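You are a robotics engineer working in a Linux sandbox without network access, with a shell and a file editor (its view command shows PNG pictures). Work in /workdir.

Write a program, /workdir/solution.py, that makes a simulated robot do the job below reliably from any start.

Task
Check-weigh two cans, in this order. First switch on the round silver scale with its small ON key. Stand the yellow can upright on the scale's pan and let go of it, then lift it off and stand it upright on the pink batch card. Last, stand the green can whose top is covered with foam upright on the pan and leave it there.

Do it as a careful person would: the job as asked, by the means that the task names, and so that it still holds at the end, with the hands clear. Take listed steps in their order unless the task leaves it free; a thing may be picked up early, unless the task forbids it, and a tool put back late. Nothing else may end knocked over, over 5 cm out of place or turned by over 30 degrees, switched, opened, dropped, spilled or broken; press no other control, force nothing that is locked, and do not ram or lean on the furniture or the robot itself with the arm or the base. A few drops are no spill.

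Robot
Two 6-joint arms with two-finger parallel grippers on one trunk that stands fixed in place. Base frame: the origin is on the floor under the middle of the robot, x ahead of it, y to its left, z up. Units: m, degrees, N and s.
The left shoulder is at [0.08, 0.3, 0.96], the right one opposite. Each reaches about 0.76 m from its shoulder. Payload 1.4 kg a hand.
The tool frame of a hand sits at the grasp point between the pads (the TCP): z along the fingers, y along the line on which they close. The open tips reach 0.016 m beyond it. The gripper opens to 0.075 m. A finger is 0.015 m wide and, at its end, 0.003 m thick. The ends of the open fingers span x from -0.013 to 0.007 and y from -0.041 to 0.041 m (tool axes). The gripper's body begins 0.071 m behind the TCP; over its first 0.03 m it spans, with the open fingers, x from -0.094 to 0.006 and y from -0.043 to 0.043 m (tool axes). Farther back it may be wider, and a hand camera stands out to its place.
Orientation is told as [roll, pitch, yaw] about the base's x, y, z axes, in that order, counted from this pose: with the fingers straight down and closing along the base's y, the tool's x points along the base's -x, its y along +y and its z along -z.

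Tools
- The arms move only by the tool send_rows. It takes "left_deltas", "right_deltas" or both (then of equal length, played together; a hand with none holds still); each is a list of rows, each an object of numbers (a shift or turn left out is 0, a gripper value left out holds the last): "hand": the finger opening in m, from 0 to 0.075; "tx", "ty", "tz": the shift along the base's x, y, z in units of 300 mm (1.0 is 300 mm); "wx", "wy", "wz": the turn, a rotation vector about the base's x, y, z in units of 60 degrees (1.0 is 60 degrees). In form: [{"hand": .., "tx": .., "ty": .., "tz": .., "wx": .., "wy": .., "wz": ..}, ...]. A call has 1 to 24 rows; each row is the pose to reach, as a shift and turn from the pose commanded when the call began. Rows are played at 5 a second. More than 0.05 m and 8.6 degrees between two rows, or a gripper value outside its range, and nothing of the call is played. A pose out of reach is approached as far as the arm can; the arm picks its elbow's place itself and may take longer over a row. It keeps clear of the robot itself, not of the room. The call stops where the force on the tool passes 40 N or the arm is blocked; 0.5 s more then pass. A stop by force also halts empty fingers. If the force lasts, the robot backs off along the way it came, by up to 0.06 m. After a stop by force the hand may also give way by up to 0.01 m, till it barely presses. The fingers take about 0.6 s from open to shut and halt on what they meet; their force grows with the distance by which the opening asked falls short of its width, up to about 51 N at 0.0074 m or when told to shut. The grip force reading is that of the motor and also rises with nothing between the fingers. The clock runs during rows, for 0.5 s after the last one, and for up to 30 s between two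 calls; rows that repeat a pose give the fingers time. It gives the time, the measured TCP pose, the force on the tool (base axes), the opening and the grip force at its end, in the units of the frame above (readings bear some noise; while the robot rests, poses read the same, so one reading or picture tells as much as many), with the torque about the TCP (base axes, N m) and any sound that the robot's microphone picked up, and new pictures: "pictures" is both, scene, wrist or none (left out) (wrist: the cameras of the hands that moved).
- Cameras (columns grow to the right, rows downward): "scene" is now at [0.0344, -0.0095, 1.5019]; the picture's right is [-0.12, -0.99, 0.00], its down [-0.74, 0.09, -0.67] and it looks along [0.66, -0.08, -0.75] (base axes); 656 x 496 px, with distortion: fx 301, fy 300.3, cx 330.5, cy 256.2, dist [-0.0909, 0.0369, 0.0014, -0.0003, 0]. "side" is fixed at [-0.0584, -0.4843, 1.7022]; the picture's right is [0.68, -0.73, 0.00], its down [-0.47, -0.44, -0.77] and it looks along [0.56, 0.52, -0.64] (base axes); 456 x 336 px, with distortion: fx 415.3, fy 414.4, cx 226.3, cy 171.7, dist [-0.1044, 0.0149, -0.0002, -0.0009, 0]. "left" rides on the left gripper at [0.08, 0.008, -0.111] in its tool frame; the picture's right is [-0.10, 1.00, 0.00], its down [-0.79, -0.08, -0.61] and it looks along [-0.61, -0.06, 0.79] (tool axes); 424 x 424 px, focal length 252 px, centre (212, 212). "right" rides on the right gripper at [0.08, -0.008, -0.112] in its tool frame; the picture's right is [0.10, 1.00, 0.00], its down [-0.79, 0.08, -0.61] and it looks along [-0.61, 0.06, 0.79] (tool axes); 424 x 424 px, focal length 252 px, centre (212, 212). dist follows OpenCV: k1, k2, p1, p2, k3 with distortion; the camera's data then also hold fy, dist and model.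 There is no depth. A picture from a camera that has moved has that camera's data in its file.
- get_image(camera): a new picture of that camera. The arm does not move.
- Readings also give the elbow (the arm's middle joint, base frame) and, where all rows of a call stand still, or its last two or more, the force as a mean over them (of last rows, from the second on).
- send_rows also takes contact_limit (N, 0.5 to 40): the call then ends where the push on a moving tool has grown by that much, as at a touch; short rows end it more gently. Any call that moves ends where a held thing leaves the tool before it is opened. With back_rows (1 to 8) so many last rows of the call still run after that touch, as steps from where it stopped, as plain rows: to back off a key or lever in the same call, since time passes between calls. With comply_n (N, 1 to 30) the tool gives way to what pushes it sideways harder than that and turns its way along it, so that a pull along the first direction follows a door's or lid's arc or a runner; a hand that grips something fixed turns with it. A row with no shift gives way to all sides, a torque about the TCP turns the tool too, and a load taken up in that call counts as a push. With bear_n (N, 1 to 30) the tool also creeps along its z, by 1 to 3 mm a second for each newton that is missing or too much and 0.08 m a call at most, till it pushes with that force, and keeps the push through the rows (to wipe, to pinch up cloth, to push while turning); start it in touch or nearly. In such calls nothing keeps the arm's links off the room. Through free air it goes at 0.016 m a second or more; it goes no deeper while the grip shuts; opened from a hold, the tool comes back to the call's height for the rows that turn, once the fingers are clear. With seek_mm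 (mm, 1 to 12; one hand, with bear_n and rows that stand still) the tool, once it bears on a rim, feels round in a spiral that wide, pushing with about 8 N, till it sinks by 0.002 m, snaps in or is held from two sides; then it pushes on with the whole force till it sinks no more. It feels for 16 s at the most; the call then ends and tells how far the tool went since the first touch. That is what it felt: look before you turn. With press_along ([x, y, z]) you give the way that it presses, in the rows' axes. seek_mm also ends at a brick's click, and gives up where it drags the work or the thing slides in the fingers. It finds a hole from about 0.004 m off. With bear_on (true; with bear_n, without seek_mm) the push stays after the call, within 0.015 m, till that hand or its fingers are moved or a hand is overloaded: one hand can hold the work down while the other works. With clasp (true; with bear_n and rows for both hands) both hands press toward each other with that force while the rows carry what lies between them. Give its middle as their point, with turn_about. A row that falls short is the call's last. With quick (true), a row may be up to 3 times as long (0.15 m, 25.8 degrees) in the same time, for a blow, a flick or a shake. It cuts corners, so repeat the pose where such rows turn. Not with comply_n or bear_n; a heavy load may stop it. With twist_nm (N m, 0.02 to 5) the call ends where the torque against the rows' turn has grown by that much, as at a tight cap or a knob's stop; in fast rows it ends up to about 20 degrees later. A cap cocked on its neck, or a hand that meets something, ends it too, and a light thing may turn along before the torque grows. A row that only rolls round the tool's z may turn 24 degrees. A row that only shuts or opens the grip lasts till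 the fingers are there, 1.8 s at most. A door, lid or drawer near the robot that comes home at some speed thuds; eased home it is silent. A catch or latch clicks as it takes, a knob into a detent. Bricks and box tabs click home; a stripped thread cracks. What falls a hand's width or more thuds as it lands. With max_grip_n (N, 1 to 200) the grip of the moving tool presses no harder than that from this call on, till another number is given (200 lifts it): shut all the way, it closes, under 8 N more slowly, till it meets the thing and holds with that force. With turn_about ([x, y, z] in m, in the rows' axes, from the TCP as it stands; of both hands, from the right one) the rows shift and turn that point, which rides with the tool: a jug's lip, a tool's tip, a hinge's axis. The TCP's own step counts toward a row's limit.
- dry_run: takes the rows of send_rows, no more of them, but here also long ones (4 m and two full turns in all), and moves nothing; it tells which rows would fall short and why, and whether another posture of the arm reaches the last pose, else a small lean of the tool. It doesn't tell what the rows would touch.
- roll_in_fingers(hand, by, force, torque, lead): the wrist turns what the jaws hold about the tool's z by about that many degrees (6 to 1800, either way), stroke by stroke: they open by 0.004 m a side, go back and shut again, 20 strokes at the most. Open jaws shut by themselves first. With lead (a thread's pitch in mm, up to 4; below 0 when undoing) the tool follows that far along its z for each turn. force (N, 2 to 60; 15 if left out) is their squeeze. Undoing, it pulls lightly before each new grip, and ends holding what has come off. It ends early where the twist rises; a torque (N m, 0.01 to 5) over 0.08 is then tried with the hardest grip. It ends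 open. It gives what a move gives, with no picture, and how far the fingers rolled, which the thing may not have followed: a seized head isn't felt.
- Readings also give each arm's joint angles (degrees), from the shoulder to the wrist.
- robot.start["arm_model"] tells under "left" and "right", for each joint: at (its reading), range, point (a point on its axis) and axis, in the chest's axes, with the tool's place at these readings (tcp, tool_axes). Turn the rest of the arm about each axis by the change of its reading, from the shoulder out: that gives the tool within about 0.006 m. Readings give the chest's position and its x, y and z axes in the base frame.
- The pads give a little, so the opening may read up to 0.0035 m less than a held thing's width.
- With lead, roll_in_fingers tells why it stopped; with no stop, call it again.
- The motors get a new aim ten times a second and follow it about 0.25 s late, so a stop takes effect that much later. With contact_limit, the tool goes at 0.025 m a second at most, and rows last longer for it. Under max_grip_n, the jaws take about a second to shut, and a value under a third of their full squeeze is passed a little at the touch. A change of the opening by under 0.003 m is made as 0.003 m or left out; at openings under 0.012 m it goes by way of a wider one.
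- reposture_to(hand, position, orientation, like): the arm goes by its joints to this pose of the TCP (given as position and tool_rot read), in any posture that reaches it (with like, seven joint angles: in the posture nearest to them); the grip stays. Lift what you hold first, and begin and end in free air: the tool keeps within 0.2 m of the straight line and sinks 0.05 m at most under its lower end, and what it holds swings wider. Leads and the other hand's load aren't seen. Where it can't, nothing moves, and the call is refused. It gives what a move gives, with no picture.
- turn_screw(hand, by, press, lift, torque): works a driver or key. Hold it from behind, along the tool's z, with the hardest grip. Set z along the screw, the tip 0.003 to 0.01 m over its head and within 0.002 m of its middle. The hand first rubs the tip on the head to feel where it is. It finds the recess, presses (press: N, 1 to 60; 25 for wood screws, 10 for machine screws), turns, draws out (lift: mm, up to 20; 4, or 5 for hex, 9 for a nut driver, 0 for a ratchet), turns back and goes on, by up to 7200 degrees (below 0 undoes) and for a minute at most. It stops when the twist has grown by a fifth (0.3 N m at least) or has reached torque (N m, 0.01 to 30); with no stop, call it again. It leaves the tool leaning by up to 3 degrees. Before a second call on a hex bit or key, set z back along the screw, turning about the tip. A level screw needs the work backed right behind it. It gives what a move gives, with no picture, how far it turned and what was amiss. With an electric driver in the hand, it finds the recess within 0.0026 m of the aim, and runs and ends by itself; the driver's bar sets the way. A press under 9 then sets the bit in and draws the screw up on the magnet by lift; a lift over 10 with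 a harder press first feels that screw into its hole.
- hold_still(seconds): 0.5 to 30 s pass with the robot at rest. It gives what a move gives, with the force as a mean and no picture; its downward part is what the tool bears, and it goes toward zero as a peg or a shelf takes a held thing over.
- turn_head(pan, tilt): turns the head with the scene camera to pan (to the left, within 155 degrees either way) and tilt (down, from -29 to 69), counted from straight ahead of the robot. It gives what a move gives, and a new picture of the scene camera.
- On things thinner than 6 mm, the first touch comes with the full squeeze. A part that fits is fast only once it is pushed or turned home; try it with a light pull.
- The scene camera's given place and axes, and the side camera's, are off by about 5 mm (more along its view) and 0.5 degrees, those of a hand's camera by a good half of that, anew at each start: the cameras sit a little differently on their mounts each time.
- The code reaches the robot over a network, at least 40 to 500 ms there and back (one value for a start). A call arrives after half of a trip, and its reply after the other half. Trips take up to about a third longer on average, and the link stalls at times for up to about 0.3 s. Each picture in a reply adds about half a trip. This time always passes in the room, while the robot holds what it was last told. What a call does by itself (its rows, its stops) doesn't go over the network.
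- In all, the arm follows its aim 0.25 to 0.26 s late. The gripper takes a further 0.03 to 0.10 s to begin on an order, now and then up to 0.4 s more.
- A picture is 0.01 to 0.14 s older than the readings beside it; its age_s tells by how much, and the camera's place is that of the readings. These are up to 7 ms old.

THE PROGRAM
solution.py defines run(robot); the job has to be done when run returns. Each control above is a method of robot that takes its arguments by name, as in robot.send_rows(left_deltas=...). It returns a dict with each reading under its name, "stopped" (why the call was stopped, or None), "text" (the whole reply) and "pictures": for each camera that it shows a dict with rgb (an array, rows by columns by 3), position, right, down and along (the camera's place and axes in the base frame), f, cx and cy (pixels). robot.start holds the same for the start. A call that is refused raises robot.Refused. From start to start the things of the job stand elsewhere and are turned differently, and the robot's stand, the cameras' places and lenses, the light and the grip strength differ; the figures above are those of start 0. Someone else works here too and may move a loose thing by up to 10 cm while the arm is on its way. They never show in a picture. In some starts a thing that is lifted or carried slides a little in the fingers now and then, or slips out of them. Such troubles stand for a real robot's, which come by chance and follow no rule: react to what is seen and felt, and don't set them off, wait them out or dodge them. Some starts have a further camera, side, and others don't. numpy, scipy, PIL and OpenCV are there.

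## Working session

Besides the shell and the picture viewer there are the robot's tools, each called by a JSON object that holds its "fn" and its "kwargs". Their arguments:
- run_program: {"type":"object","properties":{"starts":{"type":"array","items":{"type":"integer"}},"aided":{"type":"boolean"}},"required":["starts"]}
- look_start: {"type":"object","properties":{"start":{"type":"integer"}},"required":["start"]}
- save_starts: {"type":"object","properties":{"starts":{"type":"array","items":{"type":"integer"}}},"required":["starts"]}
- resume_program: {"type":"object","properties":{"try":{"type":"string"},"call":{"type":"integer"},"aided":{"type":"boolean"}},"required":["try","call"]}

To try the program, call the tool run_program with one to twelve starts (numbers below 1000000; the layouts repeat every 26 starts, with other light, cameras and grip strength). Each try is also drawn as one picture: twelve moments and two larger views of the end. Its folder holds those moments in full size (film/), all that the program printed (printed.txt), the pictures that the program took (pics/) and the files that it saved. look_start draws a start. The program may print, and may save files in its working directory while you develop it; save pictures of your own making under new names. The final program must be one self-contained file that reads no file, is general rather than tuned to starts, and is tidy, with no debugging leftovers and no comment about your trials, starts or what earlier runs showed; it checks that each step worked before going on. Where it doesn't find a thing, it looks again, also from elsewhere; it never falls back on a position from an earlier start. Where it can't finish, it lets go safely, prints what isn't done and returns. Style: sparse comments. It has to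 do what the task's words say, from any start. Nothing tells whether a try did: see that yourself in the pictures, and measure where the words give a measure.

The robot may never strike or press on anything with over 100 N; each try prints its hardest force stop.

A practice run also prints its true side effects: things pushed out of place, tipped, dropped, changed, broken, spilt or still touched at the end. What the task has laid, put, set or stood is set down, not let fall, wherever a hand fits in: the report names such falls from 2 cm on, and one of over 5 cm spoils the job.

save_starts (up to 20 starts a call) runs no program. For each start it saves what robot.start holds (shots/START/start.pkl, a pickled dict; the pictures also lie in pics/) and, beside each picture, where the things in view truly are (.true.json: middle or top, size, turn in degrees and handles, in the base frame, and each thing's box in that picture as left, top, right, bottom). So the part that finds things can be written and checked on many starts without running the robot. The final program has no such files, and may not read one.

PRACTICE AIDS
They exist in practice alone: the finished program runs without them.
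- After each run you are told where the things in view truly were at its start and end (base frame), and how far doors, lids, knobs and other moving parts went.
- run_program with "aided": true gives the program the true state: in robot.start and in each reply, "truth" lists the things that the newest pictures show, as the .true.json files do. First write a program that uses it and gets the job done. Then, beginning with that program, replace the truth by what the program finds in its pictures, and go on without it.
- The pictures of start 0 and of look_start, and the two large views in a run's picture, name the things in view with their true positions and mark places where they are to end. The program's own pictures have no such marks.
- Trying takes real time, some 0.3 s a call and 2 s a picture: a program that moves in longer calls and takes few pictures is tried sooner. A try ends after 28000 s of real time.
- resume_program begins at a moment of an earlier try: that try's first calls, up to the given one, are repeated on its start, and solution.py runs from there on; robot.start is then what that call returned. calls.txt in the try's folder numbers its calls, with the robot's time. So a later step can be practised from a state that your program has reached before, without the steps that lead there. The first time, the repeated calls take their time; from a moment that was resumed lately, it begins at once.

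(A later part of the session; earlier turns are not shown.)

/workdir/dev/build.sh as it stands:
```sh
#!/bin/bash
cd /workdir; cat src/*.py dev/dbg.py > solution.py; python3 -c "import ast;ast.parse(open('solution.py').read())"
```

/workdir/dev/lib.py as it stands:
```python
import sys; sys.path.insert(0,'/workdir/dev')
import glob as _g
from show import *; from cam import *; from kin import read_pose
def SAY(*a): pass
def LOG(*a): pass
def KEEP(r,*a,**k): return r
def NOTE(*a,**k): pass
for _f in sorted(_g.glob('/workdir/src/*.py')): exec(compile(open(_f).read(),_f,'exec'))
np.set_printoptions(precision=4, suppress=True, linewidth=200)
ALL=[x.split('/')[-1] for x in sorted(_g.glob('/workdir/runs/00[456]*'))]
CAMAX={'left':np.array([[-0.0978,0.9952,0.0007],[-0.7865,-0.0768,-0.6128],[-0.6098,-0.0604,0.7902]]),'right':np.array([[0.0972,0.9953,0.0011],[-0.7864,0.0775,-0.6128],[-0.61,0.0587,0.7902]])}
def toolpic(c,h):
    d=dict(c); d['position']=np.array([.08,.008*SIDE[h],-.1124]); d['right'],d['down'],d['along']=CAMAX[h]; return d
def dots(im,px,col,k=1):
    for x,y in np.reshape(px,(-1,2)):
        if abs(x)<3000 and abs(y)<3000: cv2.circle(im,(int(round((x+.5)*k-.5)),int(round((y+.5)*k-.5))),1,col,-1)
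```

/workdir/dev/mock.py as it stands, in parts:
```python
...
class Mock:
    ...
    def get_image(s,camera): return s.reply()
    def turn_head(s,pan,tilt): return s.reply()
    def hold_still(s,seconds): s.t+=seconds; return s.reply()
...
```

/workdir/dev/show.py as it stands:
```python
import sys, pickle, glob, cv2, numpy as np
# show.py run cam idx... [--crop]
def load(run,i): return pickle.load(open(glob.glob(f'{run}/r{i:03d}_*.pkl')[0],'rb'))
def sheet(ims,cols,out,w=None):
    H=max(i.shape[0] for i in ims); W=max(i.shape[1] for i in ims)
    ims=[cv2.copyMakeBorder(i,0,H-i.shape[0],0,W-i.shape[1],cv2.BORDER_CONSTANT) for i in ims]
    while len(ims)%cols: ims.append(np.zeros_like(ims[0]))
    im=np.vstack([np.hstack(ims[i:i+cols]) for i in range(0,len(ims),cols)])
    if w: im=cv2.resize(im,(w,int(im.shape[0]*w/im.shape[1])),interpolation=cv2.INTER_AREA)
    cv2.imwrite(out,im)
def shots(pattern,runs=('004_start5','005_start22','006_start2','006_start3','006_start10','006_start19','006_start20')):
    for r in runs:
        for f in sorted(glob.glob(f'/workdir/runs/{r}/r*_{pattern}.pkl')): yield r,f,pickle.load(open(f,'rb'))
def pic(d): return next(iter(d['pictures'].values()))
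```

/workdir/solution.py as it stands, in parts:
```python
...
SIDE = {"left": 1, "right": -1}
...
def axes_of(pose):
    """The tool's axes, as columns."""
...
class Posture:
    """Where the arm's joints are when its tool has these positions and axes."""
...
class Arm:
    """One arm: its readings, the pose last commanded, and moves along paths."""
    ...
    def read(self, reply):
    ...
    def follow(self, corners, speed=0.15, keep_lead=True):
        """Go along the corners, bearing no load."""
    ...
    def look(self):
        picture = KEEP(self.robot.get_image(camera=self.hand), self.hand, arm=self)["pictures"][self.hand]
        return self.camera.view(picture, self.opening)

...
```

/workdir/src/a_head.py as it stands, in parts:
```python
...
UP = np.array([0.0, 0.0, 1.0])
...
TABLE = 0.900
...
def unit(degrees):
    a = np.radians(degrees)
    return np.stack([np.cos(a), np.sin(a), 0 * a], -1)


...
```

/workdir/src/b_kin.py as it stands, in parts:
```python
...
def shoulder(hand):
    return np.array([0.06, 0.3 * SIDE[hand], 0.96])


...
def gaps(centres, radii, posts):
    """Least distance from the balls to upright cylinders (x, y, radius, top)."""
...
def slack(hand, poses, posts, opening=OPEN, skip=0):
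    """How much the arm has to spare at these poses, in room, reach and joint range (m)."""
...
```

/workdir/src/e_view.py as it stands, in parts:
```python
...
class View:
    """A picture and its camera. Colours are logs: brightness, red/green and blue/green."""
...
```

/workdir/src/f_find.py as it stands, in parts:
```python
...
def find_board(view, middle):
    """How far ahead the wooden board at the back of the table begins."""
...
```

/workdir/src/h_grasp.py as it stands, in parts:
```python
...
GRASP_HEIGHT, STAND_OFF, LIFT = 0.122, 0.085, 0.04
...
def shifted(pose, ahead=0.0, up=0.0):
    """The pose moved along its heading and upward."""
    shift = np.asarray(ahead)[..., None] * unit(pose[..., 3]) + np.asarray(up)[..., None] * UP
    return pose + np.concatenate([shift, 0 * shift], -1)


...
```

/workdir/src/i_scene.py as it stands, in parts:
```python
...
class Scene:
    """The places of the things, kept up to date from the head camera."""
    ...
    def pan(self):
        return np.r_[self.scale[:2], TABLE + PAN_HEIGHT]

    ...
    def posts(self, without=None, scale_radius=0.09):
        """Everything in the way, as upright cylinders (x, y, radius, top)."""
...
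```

View /workdir/runs/021_start42/film.png

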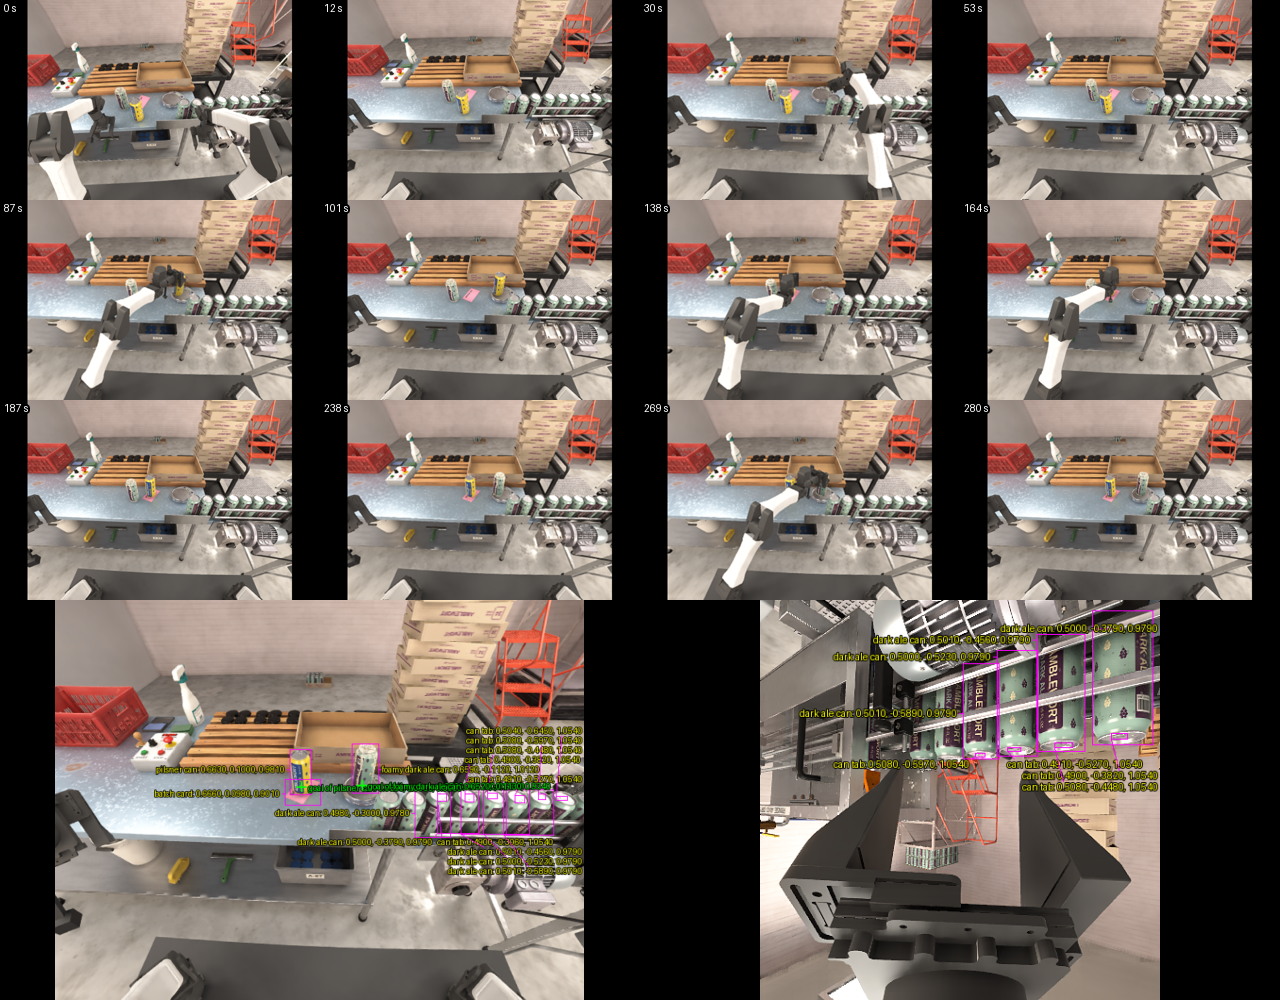

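```bash
cd /workdir && sed -n '/^key/,/pressed 3/p' runs/021_start44/log.txt | cut -c1-200; echo; sed -n '/^key/,/pressed/p' runs/021_start42/log.txt | cut -c1-200; tail -3 runs/021_start42/calls.txt | cut -c1-200; tail -2 runs/021_start44/calls.txt | cut -c1-200
python3 - <<'E'
import pickle,cv2,numpy as np,glob
ims=[]
for r,ks in (('021_start44',(4,5,6,7)),('021_start42',(4,5,6,7))):
  for k in ks:
    f=glob.glob(f'runs/{r}/r{k:03d}_*.pkl')[0]
    d=pickle.load(open(f,'rb'))
    ims.append(cv2.resize(list(d['pictures'].values())[0]['rgb'][:300],None,fx=.75,fy=.75))
cv2.imwrite('dev/t.png',np.vstack([np.hstack(ims[:4]),np.hstack(ims[4:])])[...,::-1])
E
```

```text
key [ 0.6782 -0.1929  0.932 ] [-0.0069  0.0228  0.007 ] 0.7285
press right [  0.6699  -0.1986   0.9374  25.      37.5    -80.    ]
   [32r7] 668 -197 989 26 37 -80 | res 0 2 -5 0 0 0 | F -8 -2 -2 w0.0  
   [33r2] 670 -198 985 25 37 -80 | res 0 2 0 0 0 0 | F -1 -1 0 w0.0  
   pic 5 right 
key [ 0.6754 -0.1946  0.9289] [-0.0028 -0.0017  0.0039] 0.8392
   [35r4] 668 -199 960 25 36 -80 | res 0 1 10 -1 1 0 | F 8 2 1 w0.0  
   [36r2] 666 -200 969 25 37 -80 | res 1 1 8 0 1 0 | F 4 1 1 w0.0  
   pic 6 right 
key [ 0.6778 -0.193   0.9276] [-0.0004 -0.0001  0.0026] 0.8385
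   [38r2] 668 -199 976 25 38 -80 | res 1 1 1 0 0 0 | F -4 -1 -2 w0.0  
   [39r2] 670 -199 978 25 38 -80 | res 1 1 -7 0 0 0 | F -7 -2 -2 w0.0  
   [40r2] 671 -199 973 25 38 -80 | res -1 2 -9 1 -1 0 | F 0 0 1 w0.0  
   stroke [ 5  7  1 11] [35. 53.  0. 80.]
   [46r24] 670 -198 959 25 37 -80 | res 1 1 0 0 0 0 | F 0 0 0 w0.0  ['heard: click, click']
   [48r8] 657 -204 1003 26 37 -79 | res -1 0 12 0 1 0 | F -4 -1 -3 w0.0  
   pic 7 right 
! pressed 2 0.0049 0.8838
press right [  0.6699  -0.1986   0.9374  25.      37.5    -80.    ]
   [50r4] 667 -201 999 25 39 -80 | res 1 0 -2 0 0 0 | F -3 0 -1 w0.0  
   [52r3] 668 -201 991 25 38 -80 | res 0 0 -5 0 0 0 | F -12 -2 -4 w0.0  
   pic 8 right 
key [ 0.6753 -0.1952  0.9285] [-0.003  -0.0024  0.0035] 0.8579
   [54r4] 668 -201 961 25 37 -80 | res -1 1 4 0 0 0 | F 6 1 1 w0.0  
   [55r2] 668 -200 961 25 37 -80 | res -1 0 10 -1 1 -1 | F 6 0 1 w0.0  
   pic 9 right 
key [ 0.676  -0.1971  0.9303] [-0.0022 -0.0042  0.0053] 0.7899
   stroke [ 4  8  1 11] [22. 52.  0. 78.]
   [61r24] 667 -201 977 25 37 -80 | res 0 1 1 0 0 -1 | F 11 2 2 w0.0  ['heard: click']
   [63r6] 654 -205 1006 25 37 -80 | res 0 -1 12 0 1 -1 | F 0 1 -2 w0.0  
   pic 10 right 
! pressed 3 0.2223 0.9002

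key [ 0.683  -0.1909  0.9282] [0.0172 0.0055 0.0032] 0.8508
press right [  0.6768  -0.1994   0.937   45.      40.     -80.    ]
   [30r13] 676 -195 986 45 40 -80 | res 0 -2 -7 1 0 1 | F 4 1 2 w0.0  
   [31r2] 676 -199 978 46 39 -79 | res 0 -1 1 0 0 0 | F 7 2 1 w0.0  
   pic 5 right 
key [ 0.6816 -0.1967  0.9271] [-0.0015 -0.0058  0.0021] 0.3249
   [32r3] 676 -202 957 46 39 -79 | res 1 -2 11 -1 1 -1 | F 11 1 2 w0.0  
   [33r2] 676 -203 965 45 40 -80 | res 1 -1 12 -1 1 -1 | F 8 1 0 w0.0  
   pic 6 right 
key [ 0.6812 -0.1934  0.9324] [-0.0018 -0.0025  0.0074] 0.4212
   stroke [ 4  8  1 11] [27. 53.  0. 79.]
   [39r24] 675 -204 974 45 40 -80 | res 2 0 5 0 1 -1 | F -11 0 -4 w0.0  ['heard: click']
   [41r6] 666 -211 1026 44 41 -82 | res 1 -1 -5 1 -1 1 | F -9 0 -3 w0.0  
   pic 7 right 
! pressed 1 None 0.4485
120 279.8 s get_image
121 280.1 s get_image
122 280.4 s get_image
93 241.5 s get_image
94 242.1 s get_image
```

View /workdir/dev/t.png

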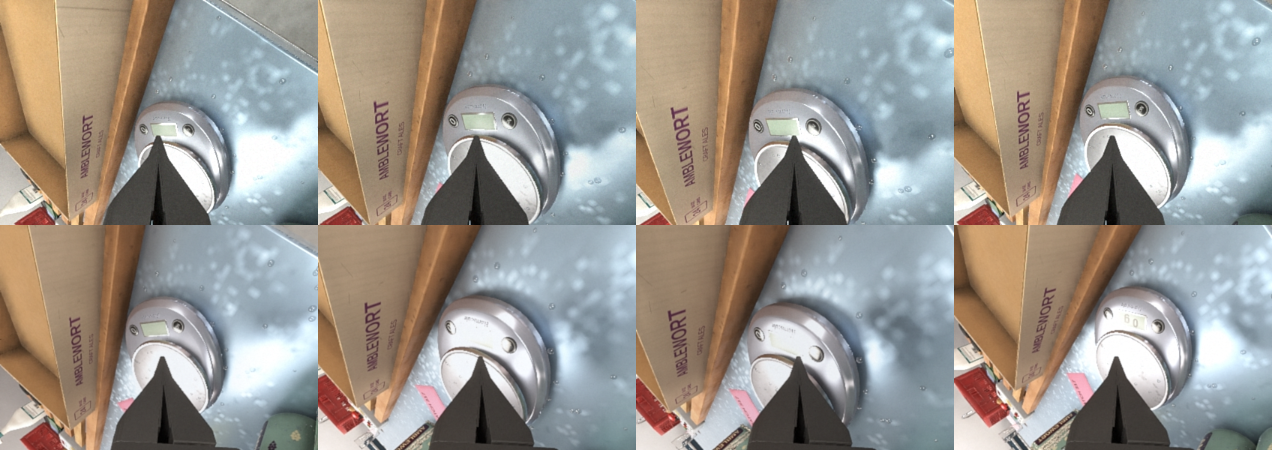

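```bash
cd /workdir && dev/build.sh && cat >> solution.py <<'E'

def run(robot):
    import copy
    r = robot.turn_head(pan=0, tilt=48)
    st = dict(r); st["pictures"] = {h: robot.get_image(camera=h)["pictures"][h] for h in SIDE}
    class R:
        start = st
        send_rows = staticmethod(robot.send_rows); get_image = staticmethod(robot.get_image)
    arm = Arm(R, "right")
    arm.follow([[0.40, -0.40, 1.19, 10, 45, -40], [0.60, -0.27, 1.13, 40, 40, -80]], keep_lead=False)
    arm.look()
    robot.hold_still(seconds=30); robot.hold_still(seconds=30); robot.hold_still(seconds=30); robot.hold_still(seconds=30)
    robot.hold_still(seconds=30); robot.hold_still(seconds=30); robot.hold_still(seconds=30); robot.hold_still(seconds=30)
    arm.look()
E
```

```text
(no output)
```

{"fn": "resume_program", "kwargs": {"try": "021_start42", "call": 122}}

```text
start 42: the program crashed; ended at 290 s after 5 calls; force stops 0; side effects: none; picture: runs/022_start42/film.png
truly, at the start (base frame, m): scale power key middle [0.676, -0.195, 0.924], slid to -0.0 (shut 0.0, open 0.002); pilsner can middle [0.518, 0.111, 0.978], turned -134.0 degrees; scale pan top [0.652, -0.113, 0.934], turned -90.0 degrees; batch card middle [0.666, 0.098, 0.901], turned -25.0 degrees; foamy dark ale can middle [0.623, 0.216, 0.978], turned 66.0 degrees; dark ale can middle [0.486, -0.229, 0.978], turned 5.0 degrees; dark ale can middle [0.498, -0.3, 0.978], turned 38.0 degrees; dark ale can middle [0.492, -0.159, 0.978], turned 125.0 degrees; can tab middle [0.478, -0.221, 1.054], turned to -0.0 degrees (shut 0.0, open 85.0); dark ale can middle [0.5, -0.379, 0.979], turned 26.0 degrees; can tab middle [0.49, -0.306, 1.054], turned to -0.0 degrees (shut 0.0, open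 85.0); can tab middle [0.5, -0.167, 1.054], turned to -0.0 degrees (shut 0.0, open 85.0); can tab middle [0.49, -0.382, 1.054], turned to -0.0 degrees (shut 0.0, open 85.0); can tab middle [0.526, 0.104, 1.054], turned to -0.0 degrees (shut 0.0, open 85.0); dark ale can middle [0.501, -0.456, 0.979], turned -74.0 degrees; can tab middle [0.508, -0.448, 1.054], turned to -0.0 degrees (shut 0.0, open 85.0)
truly, at the end (base frame, m): scale power key middle [0.676, -0.195, 0.924], slid to -0.0 (shut 0.0, open 0.002); pilsner can middle [0.663, 0.1, 0.981], turned -107.0 degrees; scale pan top [0.652, -0.113, 0.934], turned -90.0 degrees; batch card middle [0.666, 0.098, 0.901], turned -25.0 degrees; foamy dark ale can middle [0.659, -0.112, 1.012], turned 31.0 degrees; can tab middle [0.49, -0.306, 1.054], turned to -0.0 degrees (shut 0.0, open 85.0); can tab middle [0.478, -0.221, 1.054], turned to -0.0 degrees (shut 0.0, open 85.0); can tab middle [0.49, -0.382, 1.054], turned to -0.0 degrees (shut 0.0, open 85.0); can tab middle [0.5, -0.167, 1.054], turned to -0.0 degrees (shut 0.0, open 85.0); dark ale can middle [0.498, -0.3, 0.978], turned 38.0 degrees; dark ale can middle [0.486, -0.229, 0.978], turned 5.0 degrees; can tab middle [0.508, -0.448, 1.054], turned to -0.0 degrees (shut 0.0, open 85.0); dark ale can middle [0.5, -0.379, 0.979], turned 26.0 degrees; dark ale can middle [0.492, -0.159, 0.978], turned 125.0 degrees; dark ale can middle [0.501, -0.456, 0.979], turned -74.0 degrees; digital scale middle [0.666, -0.13, 0.917], turned 41.0 degrees
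truly, parts that move: scale power key slides from 0 (shut) to 2 (open) mm: -0 at the start, -0 to -0 on the way, -0 at the end; can tab turns from 0 (shut) to 85 (open) degrees: -0 at the start, -0 to -0 on the way, -0 at the end; can tab turns from 0 (shut) to 85 (open) degrees: -0 at the start, -0 to -0 on the way, -0 at the end; can tab turns from 0 (shut) to 85 (open) degrees: -0 at the start, -0 to -0 on the way, -0 at the end; can tab turns from 0 (shut) to 85 (open) degrees: -0 at the start, -0 to -0 on the way, -0 at the end; can tab turns from 0 (shut) to 85 (open) degrees: -0 at the start, -0 to -0 on the way, -0 at the end; can tab turns from 0 (shut) to 85 (open) degrees: -0 at the start, -0 to -0 on the way, -0 at the end; can tab turns from 0 (shut) to 85 (open) degrees: -0 at the start, -0 to -0 on the way, -0 at the end
Traceback (most recent call last):
  File "solution.py", line 1299, in run
    arm.follow([[0.40, -0.40, 1.19, 10, 45, -40], [0.60, -0.27, 1.13, 40, 40, -80]], keep_lead=False)
    ~~~~~~~~~~^^^^^^^^^^^^^^^^^^^^^^^^^^^^^^^^^^^^^^^^^^^^^^^^^^^^^^^^^^^^^^^^^^^^^^^^^^^^^^^^^^^^^^^
  File "solution.py", line 280, in follow
    self.send(*rows((chunk[0] + len(chunk) * eased) / count * run[-1]))
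    ~~~~~~~~~^^^^^^^^^^^^^^^^^^^^^^^^^^^^^^^^^^^^^^^^^^^^^^^^^^^^^^^^^^
  File "solution.py", line 251, in send
    raise Stopped(self.reply["stopped"] or "out of reach")
<run_path>.Stopped: out of reach
```

```bash
cd /workdir && cat runs/022_start42/log.txt | cut -c1-400; sed -i 's/\[0.60, -0.27, 1.13, 40, 40, -80\]/[0.60, -0.27, 1.12, 30, 52, -80]/' solution.py; python3 - <<'E'
exec(open('dev/lib.py').read())
for p in ([0.60, -0.27, 1.13, 40, 40, -80],[0.60, -0.27, 1.12, 30, 52, -80]):
    p=np.array(p,float); a=Posture('right',p[:3],axes_of(p)); print(a.spare_reach,a.angles)
E
```

```text
   [286r19] 385 -406 1186 6 45 -37 | res 2 2 1 1 0 0 | F -4 1 -6 w74.9  
   [290r19] 590 -278 1134 37 40 -79 | res 10 8 -4 3 0 -1 | F -4 -1 -2 w74.9  ['right hand out of reach, approached as far as the arm can: row 18 (row 18: joint 4 at its end (1 is at the shoulder); short by 0.012 m and 3.0 degrees)']
-0.006677287071784832 [  -0.2313   45.7915   13.7608   87.8039   24.5294 -112.9463]
0.055310539311868745 [  0.6102  20.2957  67.3064  44.2802  22.7503 -99.1247]
```

{"fn": "resume_program", "kwargs": {"try": "021_start42", "call": 122}}

```text
start 42: the program ran to its end; ended at 535 s after 15 calls; force stops 0; side effects: none; picture: runs/023_start42/film.png
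truly, at the start (base frame, m): scale power key middle [0.676, -0.195, 0.924], slid to -0.0 (shut 0.0, open 0.002); pilsner can middle [0.518, 0.111, 0.978], turned -134.0 degrees; scale pan top [0.652, -0.113, 0.934], turned -90.0 degrees; batch card middle [0.666, 0.098, 0.901], turned -25.0 degrees; foamy dark ale can middle [0.623, 0.216, 0.978], turned 66.0 degrees; dark ale can middle [0.486, -0.229, 0.978], turned 5.0 degrees; dark ale can middle [0.498, -0.3, 0.978], turned 38.0 degrees; dark ale can middle [0.492, -0.159, 0.978], turned 125.0 degrees; can tab middle [0.478, -0.221, 1.054], turned to -0.0 degrees (shut 0.0, open 85.0); dark ale can middle [0.5, -0.379, 0.979], turned 26.0 degrees; can tab middle [0.49, -0.306, 1.054], turned to -0.0 degrees (shut 0.0, open 85.0); can tab middle [0.5, -0.167, 1.054], turned to -0.0 degrees (shut 0.0, open 85.0); can tab middle [0.49, -0.382, 1.054], turned to -0.0 degrees (shut 0.0, open 85.0); can tab middle [0.526, 0.104, 1.054], turned to -0.0 degrees (shut 0.0, open 85.0); dark ale can middle [0.501, -0.456, 0.979], turned -74.0 degrees; can tab middle [0.508, -0.448, 1.054], turned to -0.0 degrees (shut 0.0, open 85.0)
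truly, at the end (base frame, m): scale power key middle [0.676, -0.195, 0.924], slid to -0.0 (shut 0.0, open 0.002); pilsner can middle [0.663, 0.1, 0.981], turned -107.0 degrees; scale pan top [0.652, -0.113, 0.934], turned -90.0 degrees; batch card middle [0.666, 0.098, 0.901], turned -25.0 degrees; foamy dark ale can middle [0.659, -0.112, 1.012], turned 31.0 degrees; can tab middle [0.49, -0.306, 1.054], turned to -0.0 degrees (shut 0.0, open 85.0); can tab middle [0.478, -0.221, 1.054], turned to -0.0 degrees (shut 0.0, open 85.0); can tab middle [0.5, -0.167, 1.054], turned to -0.0 degrees (shut 0.0, open 85.0); can tab middle [0.49, -0.382, 1.054], turned to -0.0 degrees (shut 0.0, open 85.0); dark ale can middle [0.498, -0.3, 0.978], turned 38.0 degrees; dark ale can middle [0.486, -0.229, 0.978], turned 5.0 degrees; dark ale can middle [0.5, -0.379, 0.979], turned 26.0 degrees; can tab middle [0.508, -0.448, 1.054], turned to -0.0 degrees (shut 0.0, open 85.0); dark ale can middle [0.492, -0.159, 0.978], turned 125.0 degrees; dark ale can middle [0.501, -0.456, 0.979], turned -74.0 degrees; digital scale middle [0.666, -0.13, 0.917], turned 41.0 degrees
truly, parts that move: scale power key slides from 0 (shut) to 2 (open) mm: -0 at the start, -0 to -0 on the way, -0 at the end; can tab turns from 0 (shut) to 85 (open) degrees: -0 at the start, -0 to -0 on the way, -0 at the end; can tab turns from 0 (shut) to 85 (open) degrees: -0 at the start, -0 to -0 on the way, -0 at the end; can tab turns from 0 (shut) to 85 (open) degrees: -0 at the start, -0 to -0 on the way, -0 at the end; can tab turns from 0 (shut) to 85 (open) degrees: -0 at the start, -0 to -0 on the way, -0 at the end; can tab turns from 0 (shut) to 85 (open) degrees: -0 at the start, -0 to -0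 on the way, -0 at the end; can tab turns from 0 (shut) to 85 (open) degrees: -0 at the start, -0 to -0 on the way, -0 at the end; can tab turns from 0 (shut) to 85 (open) degrees: -0 at the start, -0 to -0 on the way, -0 at the end
```

```bash
cd /workdir && dev/build.sh && python3 - <<'E'
import pickle,cv2,numpy as np,glob
ims=[list(pickle.load(open(f,'rb'))['pictures'].values())[0]['rgb'][:260] for f in sorted(glob.glob('runs/023_start42/r*.pkl'))]
cv2.imwrite('dev/t.png',cv2.resize(np.hstack(ims),None,fx=1.4,fy=1.4,interpolation=cv2.INTER_CUBIC)[...,::-1])
E
```

```text
(no output)
```

View /workdir/dev/t.png

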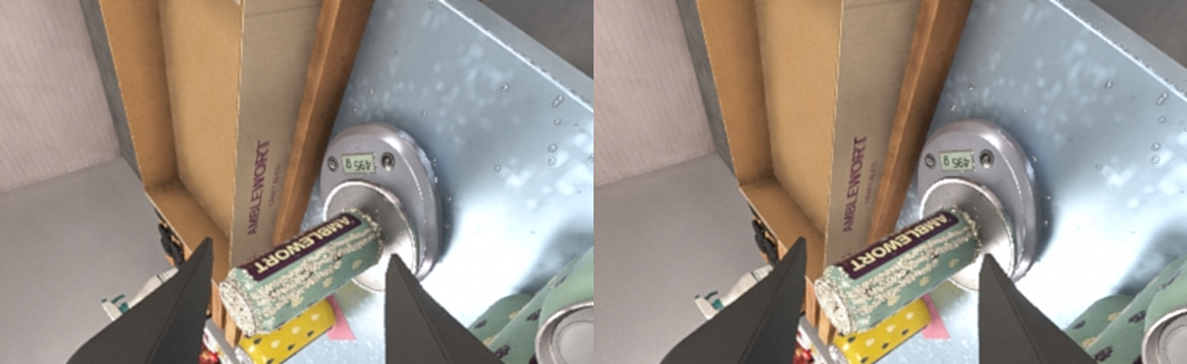

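```bash
cd /workdir; cat dev/h1.py; python3 dev/h1.py 018 020
```

```text
from lib import *
import re,glob
def hops(pats):
  H=[]
  for p in pats:
    for r in sorted(glob.glob('/workdir/runs/'+p+'*')):
        T={}; cur=None
        for l in open(r+'/log.txt'):
            if l.startswith('   pic'):
                for n,v in re.findall(r'(pilsn|foamy|batch|scale) \[(.*?)\]',l): T[n]=np.array(eval(v))/1000
                if cur: cur['after']=T[cur['n']]
            if l.startswith('== move'): cur=None; n={'y':'pilsn','g':'foamy'}[l.split()[2][0]]; where=l.split()[3]; before=T[n]; spot='None' not in l
            if l.startswith('HOP'):
                cur={k:(np.array(v) if k!='hand' else v) for k,v in eval(l[4:]).items()}; cur.update(n=n,run=r.split('_')[-1],where=where,before=before,spot=spot,true=T['scale' if where=='pan' else 'batch']); H.append(cur)
  return H
if __name__=='__main__':
  H=hops(sys.argv[1:]); f=lambda v:'%4d %4d'%tuple((v[:2]*1000).round())
  def loc(v,h): return np.array([v[:2]@unit(h)[:2],v[:2]@unit(h+90)[:2]])
  print('run hand where | e_can e_goal | a_pick a_place (heading frame) | got-leave dz | err')
  for h in H:
    if h['spot']: continue
    print(h['run'][5:].ljust(3),h['hand'][0],h['n'][0],h['where'].ljust(4),'|',f(h['foot']-h['before']),'|',f(h['goal']-h['true']),'|',f(loc(h['held'][:3]-h['before'],h['held'][3])),'%4d'%h['held'][3],'|',f(loc(h['got'][:3]-h['after'],h['got'][3])),'%4d'%h['got'][3],'|',f(h['got']-h['leave']),'%3d'%((h['got']-h['leave'])[2]*1000),'|',f(h['after']-h['true']))
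run hand where | e_can e_goal | a_pick a_place (heading frame) | got-leave dz | err
15  r p pan  |    5    3 |    6    0 |   18   -1   -3 |   15   -3  -39 |    1    1  -2 |    5    4
15  r p card |    4   -3 |    3   -1 |   17   -1  -40 |   18   -1   30 |    3    3   3 |   -1   -1
15  r f pan  |   10    2 |    6    0 |    2    2   39 |   -5   -3  -44 |   -1    2  -5 |    3    5
16  r p pan  |    4    8 |    0    2 |    6   -1   27 |    1   -3   72 |    0    2  -3 |   -6    3
17  r p pan  |   -8    5 |    2    1 |    6    0   59 |    9   -3  -39 |    0    1   2 |   -1    5
17  r p card |    5    0 |   -1    5 |    6   -1  -38 |    4   -1   36 |    3    5   3 |   -2    7
17  r f pan  |   -5    5 |    2    1 |    6   -2   57 |    7   -2  -39 |   -1    3  -6 |   -3    7
18  r p pan  |   -5    2 |   -5    0 |    2    2   25 |   -6    3   72 |    1    3  -4 |   -1   12
18  l p card |   -4   -1 |   -4    2 |   10   -6  -44 |    5   -2  -19 |   -1   -4  -1 |   -1   -1
18  l f pan  |   -4    4 |   -5    0 |    3   -2    2 |    4   -7  -44 |    2    0   5 |    1    5
19  r p pan  |    4   -3 |    5   -1 |   17   -3   95 |   17   -8  -39 |    2    0   5 |   12    3
19  r p card |    1   -2 |    3   -1 |   10    0  -35 |   -4   -2   42 |    3    3   7 |   12   10
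19  r f pan  |    1   -4 |    5   -1 |    4   -6   38 |    1   -7  -39 |    0    1  10 |   10    2
8   r p pan  |   15    3 |    7    4 |    6    5   18 |    6    0  -39 |    1    3  -5 |   -7   17
8   r p card |   14   -2 |   11    1 |    4    0  -36 |    3    1   38 |    5    4   8 |    5   -4
8   r f pan  |   14    3 |    7    4 |    0    5   50 |   -6    4  -44 |    0    4 -10 |   -3    8
16  l p pan  |    6    6 |    3    2 |    2   -4  -21 |    6   -8  -44 |    2    0   4 |    3   15
16  l p card |   12    3 |    4    5 |    6   -9  -38 |   -5   -3    6 |   -1   -2  -2 |    3    7
16  l f pan  |   -3    3 |    3    2 |  -16   -5   -8 |  -12   -9  -44 |    1    2   4 |    7   13
2   l p pan  |    7   -1 |    5   -5 |   -8  -10  -21 |   -5  -12  -41 |    2   -1   3 |    6   11
2   l p card |    7   -2 |    4   -1 |   -1  -14  -40 |  -10   -3  -13 |    1   -2   0 |    4    0
2   l f pan  |    2    5 |    5   -5 |  -13    2    5 |   -7  -13  -41 |    3   -1  13 |    7   11
21  r p pan  |    0    1 |  -10   -4 |   11   -2   32 |    4    3   72 |    1    2  -3 |   -8    2
21  l p card |   -3   -2 |   -7    1 |   10   -6  -50 |    3   -3  -21 |   -1   -3   0 |   -2    0
21  l f pan  |   -5    1 |  -10   -4 |    0   -1   -3 |    3   -5  -45 |    2    0   5 |   -5    0
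23  r p pan  |   -2    6 |   -3   -1 |    9    0   12 |   11   -1  -31 |    1    2  -2 |   -6    1
23  r p card |    5    1 |   -3    3 |   10   -1  -41 |    3   -2   31 |   -2    3   4 |   -5    8
23  r f pan  |    0    6 |   -3   -1 |    2    0   29 |    3   -2  -31 |   -1    2  -3 |   -9    3
24  r p pan  |   13    2 |    3    4 |   17    4   26 |   10    1  -39 |    1    3  -2 |   -3    8
24  r p card |    8   -1 |   11    1 |   10    0  -43 |    1   -3   33 |    4    6  15 |   13    9
24  l p card |   13   -1 |   11    1 |   14    4   -2 |   13    4   -2 |    3    1  -1 |    0    4
24  r f pan  |   11   -3 |    3    4 |    6    7   56 |    0    4  -39 |    1    2  -7 |    1    1
25  l p pan  |    5    2 |    6   -2 |   10    0   -7 |    5   -4  -39 |    2    1   2 |    8    4
25  r p card |    3   -6 |   -1    0 |   20   11  -37 |   16   -1   29 |    0    1   0 |   -6    0
```

```bash
cd /workdir && cat dev/lib.py dev/mock.py && cat runs/020_start25/calls.txt | sed -n '88,100p' | cut -c1-150
```

```text
import sys; sys.path.insert(0,'/workdir/dev')
import glob as _g
from show import *; from cam import *; from kin import read_pose
def SAY(*a): pass
def LOG(*a): pass
def KEEP(r,*a,**k): return r
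def NOTE(*a,**k): pass
for _f in sorted(_g.glob('/workdir/src/*.py')): exec(compile(open(_f).read(),_f,'exec'))
np.set_printoptions(precision=4, suppress=True, linewidth=200)
ALL=[x.split('/')[-1] for x in sorted(_g.glob('/workdir/runs/00[456]*'))]
CAMAX={'left':np.array([[-0.0978,0.9952,0.0007],[-0.7865,-0.0768,-0.6128],[-0.6098,-0.0604,0.7902]]),'right':np.array([[0.0972,0.9953,0.0011],[-0.7864,0.0775,-0.6128],[-0.61,0.0587,0.7902]])}
def toolpic(c,h):
    d=dict(c); d['position']=np.array([.08,.008*SIDE[h],-.1124]); d['right'],d['down'],d['along']=CAMAX[h]; return d
def dots(im,px,col,k=1):
    for x,y in np.reshape(px,(-1,2)):
        if abs(x)<3000 and abs(y)<3000: cv2.circle(im,(int(round((x+.5)*k-.5)),int(round((y+.5)*k-.5))),1,col,-1)
"""kinematic mock: checks row limits and reach"""
import warnings; warnings.simplefilter('ignore')
import pickle, json, glob, numpy as np, runpy, sys, os, time
from scipy.spatial.transform import Rotation as Ro
class Refused(Exception): pass
class Mock:
    Refused=Refused
    def __init__(s,k,ns):
        s.ns=ns; s.start=pickle.load(open(f'/workdir/shots/{k}/start.pkl','rb'))
        s.truth=[t for f in glob.glob(f'/workdir/shots/{k}/pics/*.true.json') for t in json.load(open(f))['things']]
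        s.start['truth']=s.truth; s.st=dict(s.start); s.t=0; s.calls=0
        s.P={h:(np.array(s.start[h+'_position']),Ro.from_euler('xyz',s.start[h+'_tool_rot'],degrees=True).as_matrix()*[-1,1,-1]) for h in ('left','right')}
    def reply(s,text=''):
        r=dict(s.st); r['t']=s.t; r['text']=text; s.calls+=1
        for h,(p,R) in s.P.items():
            r[h+'_position']=list(p); r[h+'_tool_rot']=list(Ro.from_matrix(R*[-1,1,-1]).as_euler('xyz',degrees=True))
        return r
    def send_rows(s,left_deltas=None,right_deltas=None,**kw):
        text=''
        for h,rows in (('left',left_deltas),('right',right_deltas)):
            if not rows: continue
            if not 1<=len(rows)<=24: raise Refused('rows')
            p0,R0=s.P[h]; p,R=p0,R0
            for r in rows:
                p1=p0+.3*np.array([r.get(k,0) for k in ('tx','ty','tz')]); R1=Ro.from_rotvec(60*np.array([r.get(k,0) for k in ('wx','wy','wz')]),degrees=True).as_matrix()@R0
                if np.linalg.norm(p1-p)>.05 or np.degrees(Ro.from_matrix(R1@R.T).magnitude())>8.6: raise Refused('step')
                P=s.ns['Posture'](h,p1,R1); q,m=P.angles,P.spare_reach
                if m<0 or (q<s.ns['JOINT_LOW']).any() or (q>s.ns['JOINT_HIGH']).any(): text='out of reach'; print('   OUT OF REACH',h,p1,q.round(),m); break
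                p,R=p1,R1
                if 'hand' in r: s.st[h+'_gripper_width']=r['hand'] if r['hand'] or p1[2]>1.1 else .065
            s.P[h]=(p,R); s.t+=.2*len(rows)+.7
        return s.reply(text)
    def get_image(s,camera): return s.reply()
    def turn_head(s,pan,tilt): return s.reply()
    def hold_still(s,seconds): s.t+=seconds; return s.reply()
if __name__=='__main__':
    os.makedirs('/tmp/mock',exist_ok=True); os.chdir('/tmp/mock')
    for k in map(int,sys.argv[1:]):
        ns=runpy.run_path('/workdir/solution.py'); g=ns['run'].__globals__; g['measure_scale']=lambda v,sc,w:(g['on_key'](sc),.3,.9); g['measure_can']=lambda v,c,f,w:(f+.157*g['UP'],g['UP'],.9); g['Scene'].update=lambda s,v,held=None:{'yellow','green','pan','card'}; m=Mock(k,ns); t=time.time(); ns['run'](m); print(k,'ok',round(m.t),m.calls,'cpu',round(time.time()-t,1))
88 234.9 s get_image
89 237.4 s send_rows
90 237.8 s get_image
91 240.4 s send_rows
92 242.3 s send_rows
93 242.7 s get_image
94 249.9 s send_rows
95 253.6 s send_rows
96 257.7 s send_rows
97 259.9 s send_rows
98 260.3 s get_image
99 262.5 s turn_head
100 263.1 s get_image
```

```bash
cd /workdir && cat > dev/u1.py <<'E'
from lib import *
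import glob,json
def layout(k):
    T={t['name']:t for f in glob.glob(f'/workdir/shots/{k}/pics/*.true.json') for t in json.load(open(f))['things']}
    s=Scene(None,{}); pan=np.array(T['scale pan']['top']); s.scale=np.r_[pan[:2],-49.]; s.board=pan[0]+.112
    s.cans={c:np.r_[T[n]['centre'][:2],TABLE] for c,n in (('yellow','pilsner can'),('green','foamy dark ale can'))}
    s.card=np.r_[T['batch card']['centre'][:2],T['batch card']['yaw']]
    s.row=[np.r_[pan[:2]+d,TABLE] for d in ((-.16,-.046),(-.166,-.116),(-.154,-.187))]
    return s
def grasps(hand,foot,axis,posts,g=GRASP_HEIGHT,lo=50,hi=90):
    point=foot+g*axis; o=point-shoulder(hand)
    h,t=(a.ravel() for a in np.meshgrid(np.degrees(np.arctan2(o[1],o[0]))+np.arange(-120,121,6.),np.arange(15,61,3.)))
    P=np.c_[np.tile(point,(len(h),1)),h,t,0*h]; A=axes_of(P)
    P[:,5]=np.degrees(np.arctan2(-A[:,:,1]@axis,-A[:,:,0]@axis))
    tt=np.degrees(np.arccos(-A[:,:,2]@axis)); k=(tt>=lo)&(tt<=hi); P,tt,z=P[k],tt[k],A[k][:,:,2]
    if not len(P): return -1,None,None
    back=P.copy(); back[:,:3]-=.07*z
    v=np.min([slack(hand,q,posts) for q in (P,back,shifted(P,up=.04))],0)
    i=v.argmax(); return v[i],P[i],tt[i]
if __name__=='__main__':
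  R={}
  for k in range(26):
    s=layout(k)
    for c in s.cans:
        line=''
        for d in range(-180,180,30):
            ax=unit(float(d)); foot=s.cans[c]+.025*ax+.033*UP; posts=s.posts(c)
            pts=foot+np.array([.02,.08,.14])[:,None]*ax
            if gaps(pts[:,None],.033,posts).min()<0 or (foot+.08*ax)[0]<s.pan[0]-.2: line+='   .   '; continue
            a=max(grasps(h,foot,ax,posts)[0] for h in SIDE)
            b=max(grasps(h,f,x,posts,g,50,130)[0] for h in SIDE for f,x in ((foot,ax),(foot+.157*ax,-ax)) for g in (.08,.122))
            line+=' %3d/%-2d'%(max(a,-.099)*1000,max(b,-.009)*1000); R.setdefault(s.pan[0]>.6,[]).append((a,b))
        if k<9: print(k,c[0],(s.cans[c][:2]*1000).astype(int),line)
  for far,v in R.items():
    v=np.array(v); print('far' if far else 'near',len(v),(v[:,0]>.003).mean(),(v[:,1]>.003).mean())
E
cd dev && python3 u1.py; python3 - <<'E'
from lib import *
import pickle,glob
for r in ('020_start25','021_start40'):
    print([l for l in open('/workdir/runs/'+r+'/log.txt') if l.startswith('search')][-1])
    d=pickle.load(open(f'/workdir/runs/{r}/r003_scene.pkl','rb')); v=View(d['pictures']['scene']); print(find_board(v,np.array([.652,-.113,.9]) if '25' in r else np.array([.552,-.213,.9])))
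E
```

```text
0 y [398  83]    .      .      .     -1/26  16/26   5/26 -24/25   .     -2/22  23/27   .      .   
0 g [541 199]   13/25   .    -32/12   8/23   0/21   .      .      .      3/23  15/19  23/27  -2/26
1 y [432 -15]    .      .      .    -25/15   .     -6/25 -40/26   3/27  13/27  20/27  12/27   .   
1 g [544 261]    7/27   9/26  14/24   1/22  -3/21   .      .      .      0/23  14/21  23/27  -6/26
2 y [504 125]    .      .      .    -27/4    .    -21/24 -99/24 -11/23 -11/22   .      .      .   
2 g [486 336]    .      .      .      .    -34/27 -29/26 -99/26 -67/26   0/27  14/27   .      .   
3 y [ 406 -145]    .      .      .    -10/25  15/26   6/23   .      0/17  14/26  14/27  17/26   .   
3 g [ 589 -124]    .    -24/21  14/26  13/16   .      .      .      .      .     13/15  10/20  21/21
4 y [395  86]    .      .      .      0/26  16/26   5/25   .     10/22  16/27  23/27   .      .   
4 g [593  94]    .     -1/17   8/25  10/12   .      .      .      .      .     13/16   5/26  -7/25
5 y [545  65]    .     -4/26   .     -3/21   .    -27/8  -99/5  -43/12   .     17/22   0/27  10/26
5 g [659 231]    1/26   0/21   .    -13/5    .      .      .      .    -15/9    3/8   21/22 -27/26
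6 y [538 190]    .      .      .      1/21   0/19 -54/8    .      .      5/15  15/19  23/26   .   
6 g [645 217]    .      .      3/3    0/0  -30/-7   .      .      .     -6/5    5/10  23/23 -16/4 
7 y [378 121]    .      .      .     11/27  16/27   5/27   .      3/26  16/26  23/26   .      .   
7 g [585 169]    .    -23/14  14/17  14/15   .      .      .      .      .     13/16  23/26  -3/27
8 y [430  45]    .      .      .      3/26  15/25   2/26 -44/26  -6/23   .      .      5/25   .   
8 g [479 205]   19/26  23/24   .      .      4/25 -17/26   .     -4/26  12/27  18/22  23/27   0/26
near 194 0.6907216494845361 1.0
far 157 0.3375796178343949 0.9617834394904459
search scale [  0.6679  -0.1131 -51.4366] 0.7328 row [[0.502, -0.164], [0.494, -0.232]]

0.784
search scale [  0.556   -0.2141 -49.142 ] 1.0533 row [[0.394, -0.26], [0.386, -0.328]]

0.672
```

```bash
cd /workdir && mkdir -p dev/src_v1 && cp src/*.py dev/src_v1/ && cat dev/ed.py dev/t11.py && cd dev && time python3 t11.py 2>&1 | tail -12
```

```text
def rep(f,*pairs):
    p='/workdir/src/'+f; s=open(p).read()
    for a,b in zip(pairs[::2],pairs[1::2]):
        assert s.count(a)==1,(s.count(a),a)
        s=s.replace(a,b)
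    open(p,'w').write(s)
def swap(f,a,b,new):
    p='/workdir/src/'+f; s=open(p).read(); i=s.index(a); j=s.index(b,i+1) if b else len(s)
    open(p,'w').write(s[:i]+new+s[j:])
from v6 import *
from multiprocessing import Pool
import time
def seq(C):
    out=[]; foot=C[0][2]
    for f,col,_,f0,a0,s0 in C:
        v=handview(f); t=time.time(); top,axis,s=measure_can(v,col,foot,0.13); ft=top-CAN_HEIGHT*axis
        foot=ft+GRASP_HEIGHT*(axis-UP)
        out.append((f,col,ft,axis,s,ft+GRASP_HEIGHT*axis,f0+GRASP_HEIGHT*a0,s0,time.time()-t,overlay(v,col,ft,axis)[0]))
    return out
if __name__=='__main__':
    S=[]
    for p in sys.argv[1:]:
      for r in sorted(glob.glob('/workdir/runs/'+p+'*')):
        C=cases(r); S+=[C[i:i+3] for i in range(0,len(C),3)]
    with Pool(2) as P: R=P.map(seq,S)
    ims=[]
    for o in R:
        g=np.array([x[5] for x in o])*1000; g0=np.array([x[6] for x in o])*1000
        print(o[0][0].split('/')[-2],o[0][0].split('/')[-1][:4],o[0][1][0],'s',[round(float(x[4]),2) for x in o],'z %.0f'%((o[-1][5][2]-GRASP_HEIGHT)*1000),'d',' '.join(str(x.round().astype(int).tolist()) for x in (g[:-1]-g[-1])),'old-new',(g0-g)[-1].round().astype(int).tolist(),'lean',[round(float(np.degrees(np.arccos(x[3][2]))),1) for x in o])
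        if o[0][1]=='green': ims+=[x[-1][:,80:344] for x in o]
    print(np.mean([x[8] for o in R for x in o]))
    sheet(ims,9,'/workdir/pics/v5.png',1900)
numpy/_core/fromnumeric.py:3860: RuntimeWarning: Mean of empty slice.
  return _methods._mean(a, axis=axis, dtype=dtype,
numpy/_core/_methods.py:144: RuntimeWarning: invalid value encountered in scalar divide
  ret = ret.dtype.type(ret / rcount)
nan
Traceback (most recent call last):
  File "/workdir/dev/t11.py", line 23, in <module>
    sheet(ims,9,'/workdir/pics/v5.png',1900)
    ~~~~~^^^^^^^^^^^^^^^^^^^^^^^^^^^^^^^^^^^
  File "/workdir/dev/show.py", line 5, in sheet
    H=max(i.shape[0] for i in ims); W=max(i.shape[1] for i in ims)
ValueError: max() iterable argument is empty
real	0m0.326s
user	0m0.483s
sys	0m0.037s
```

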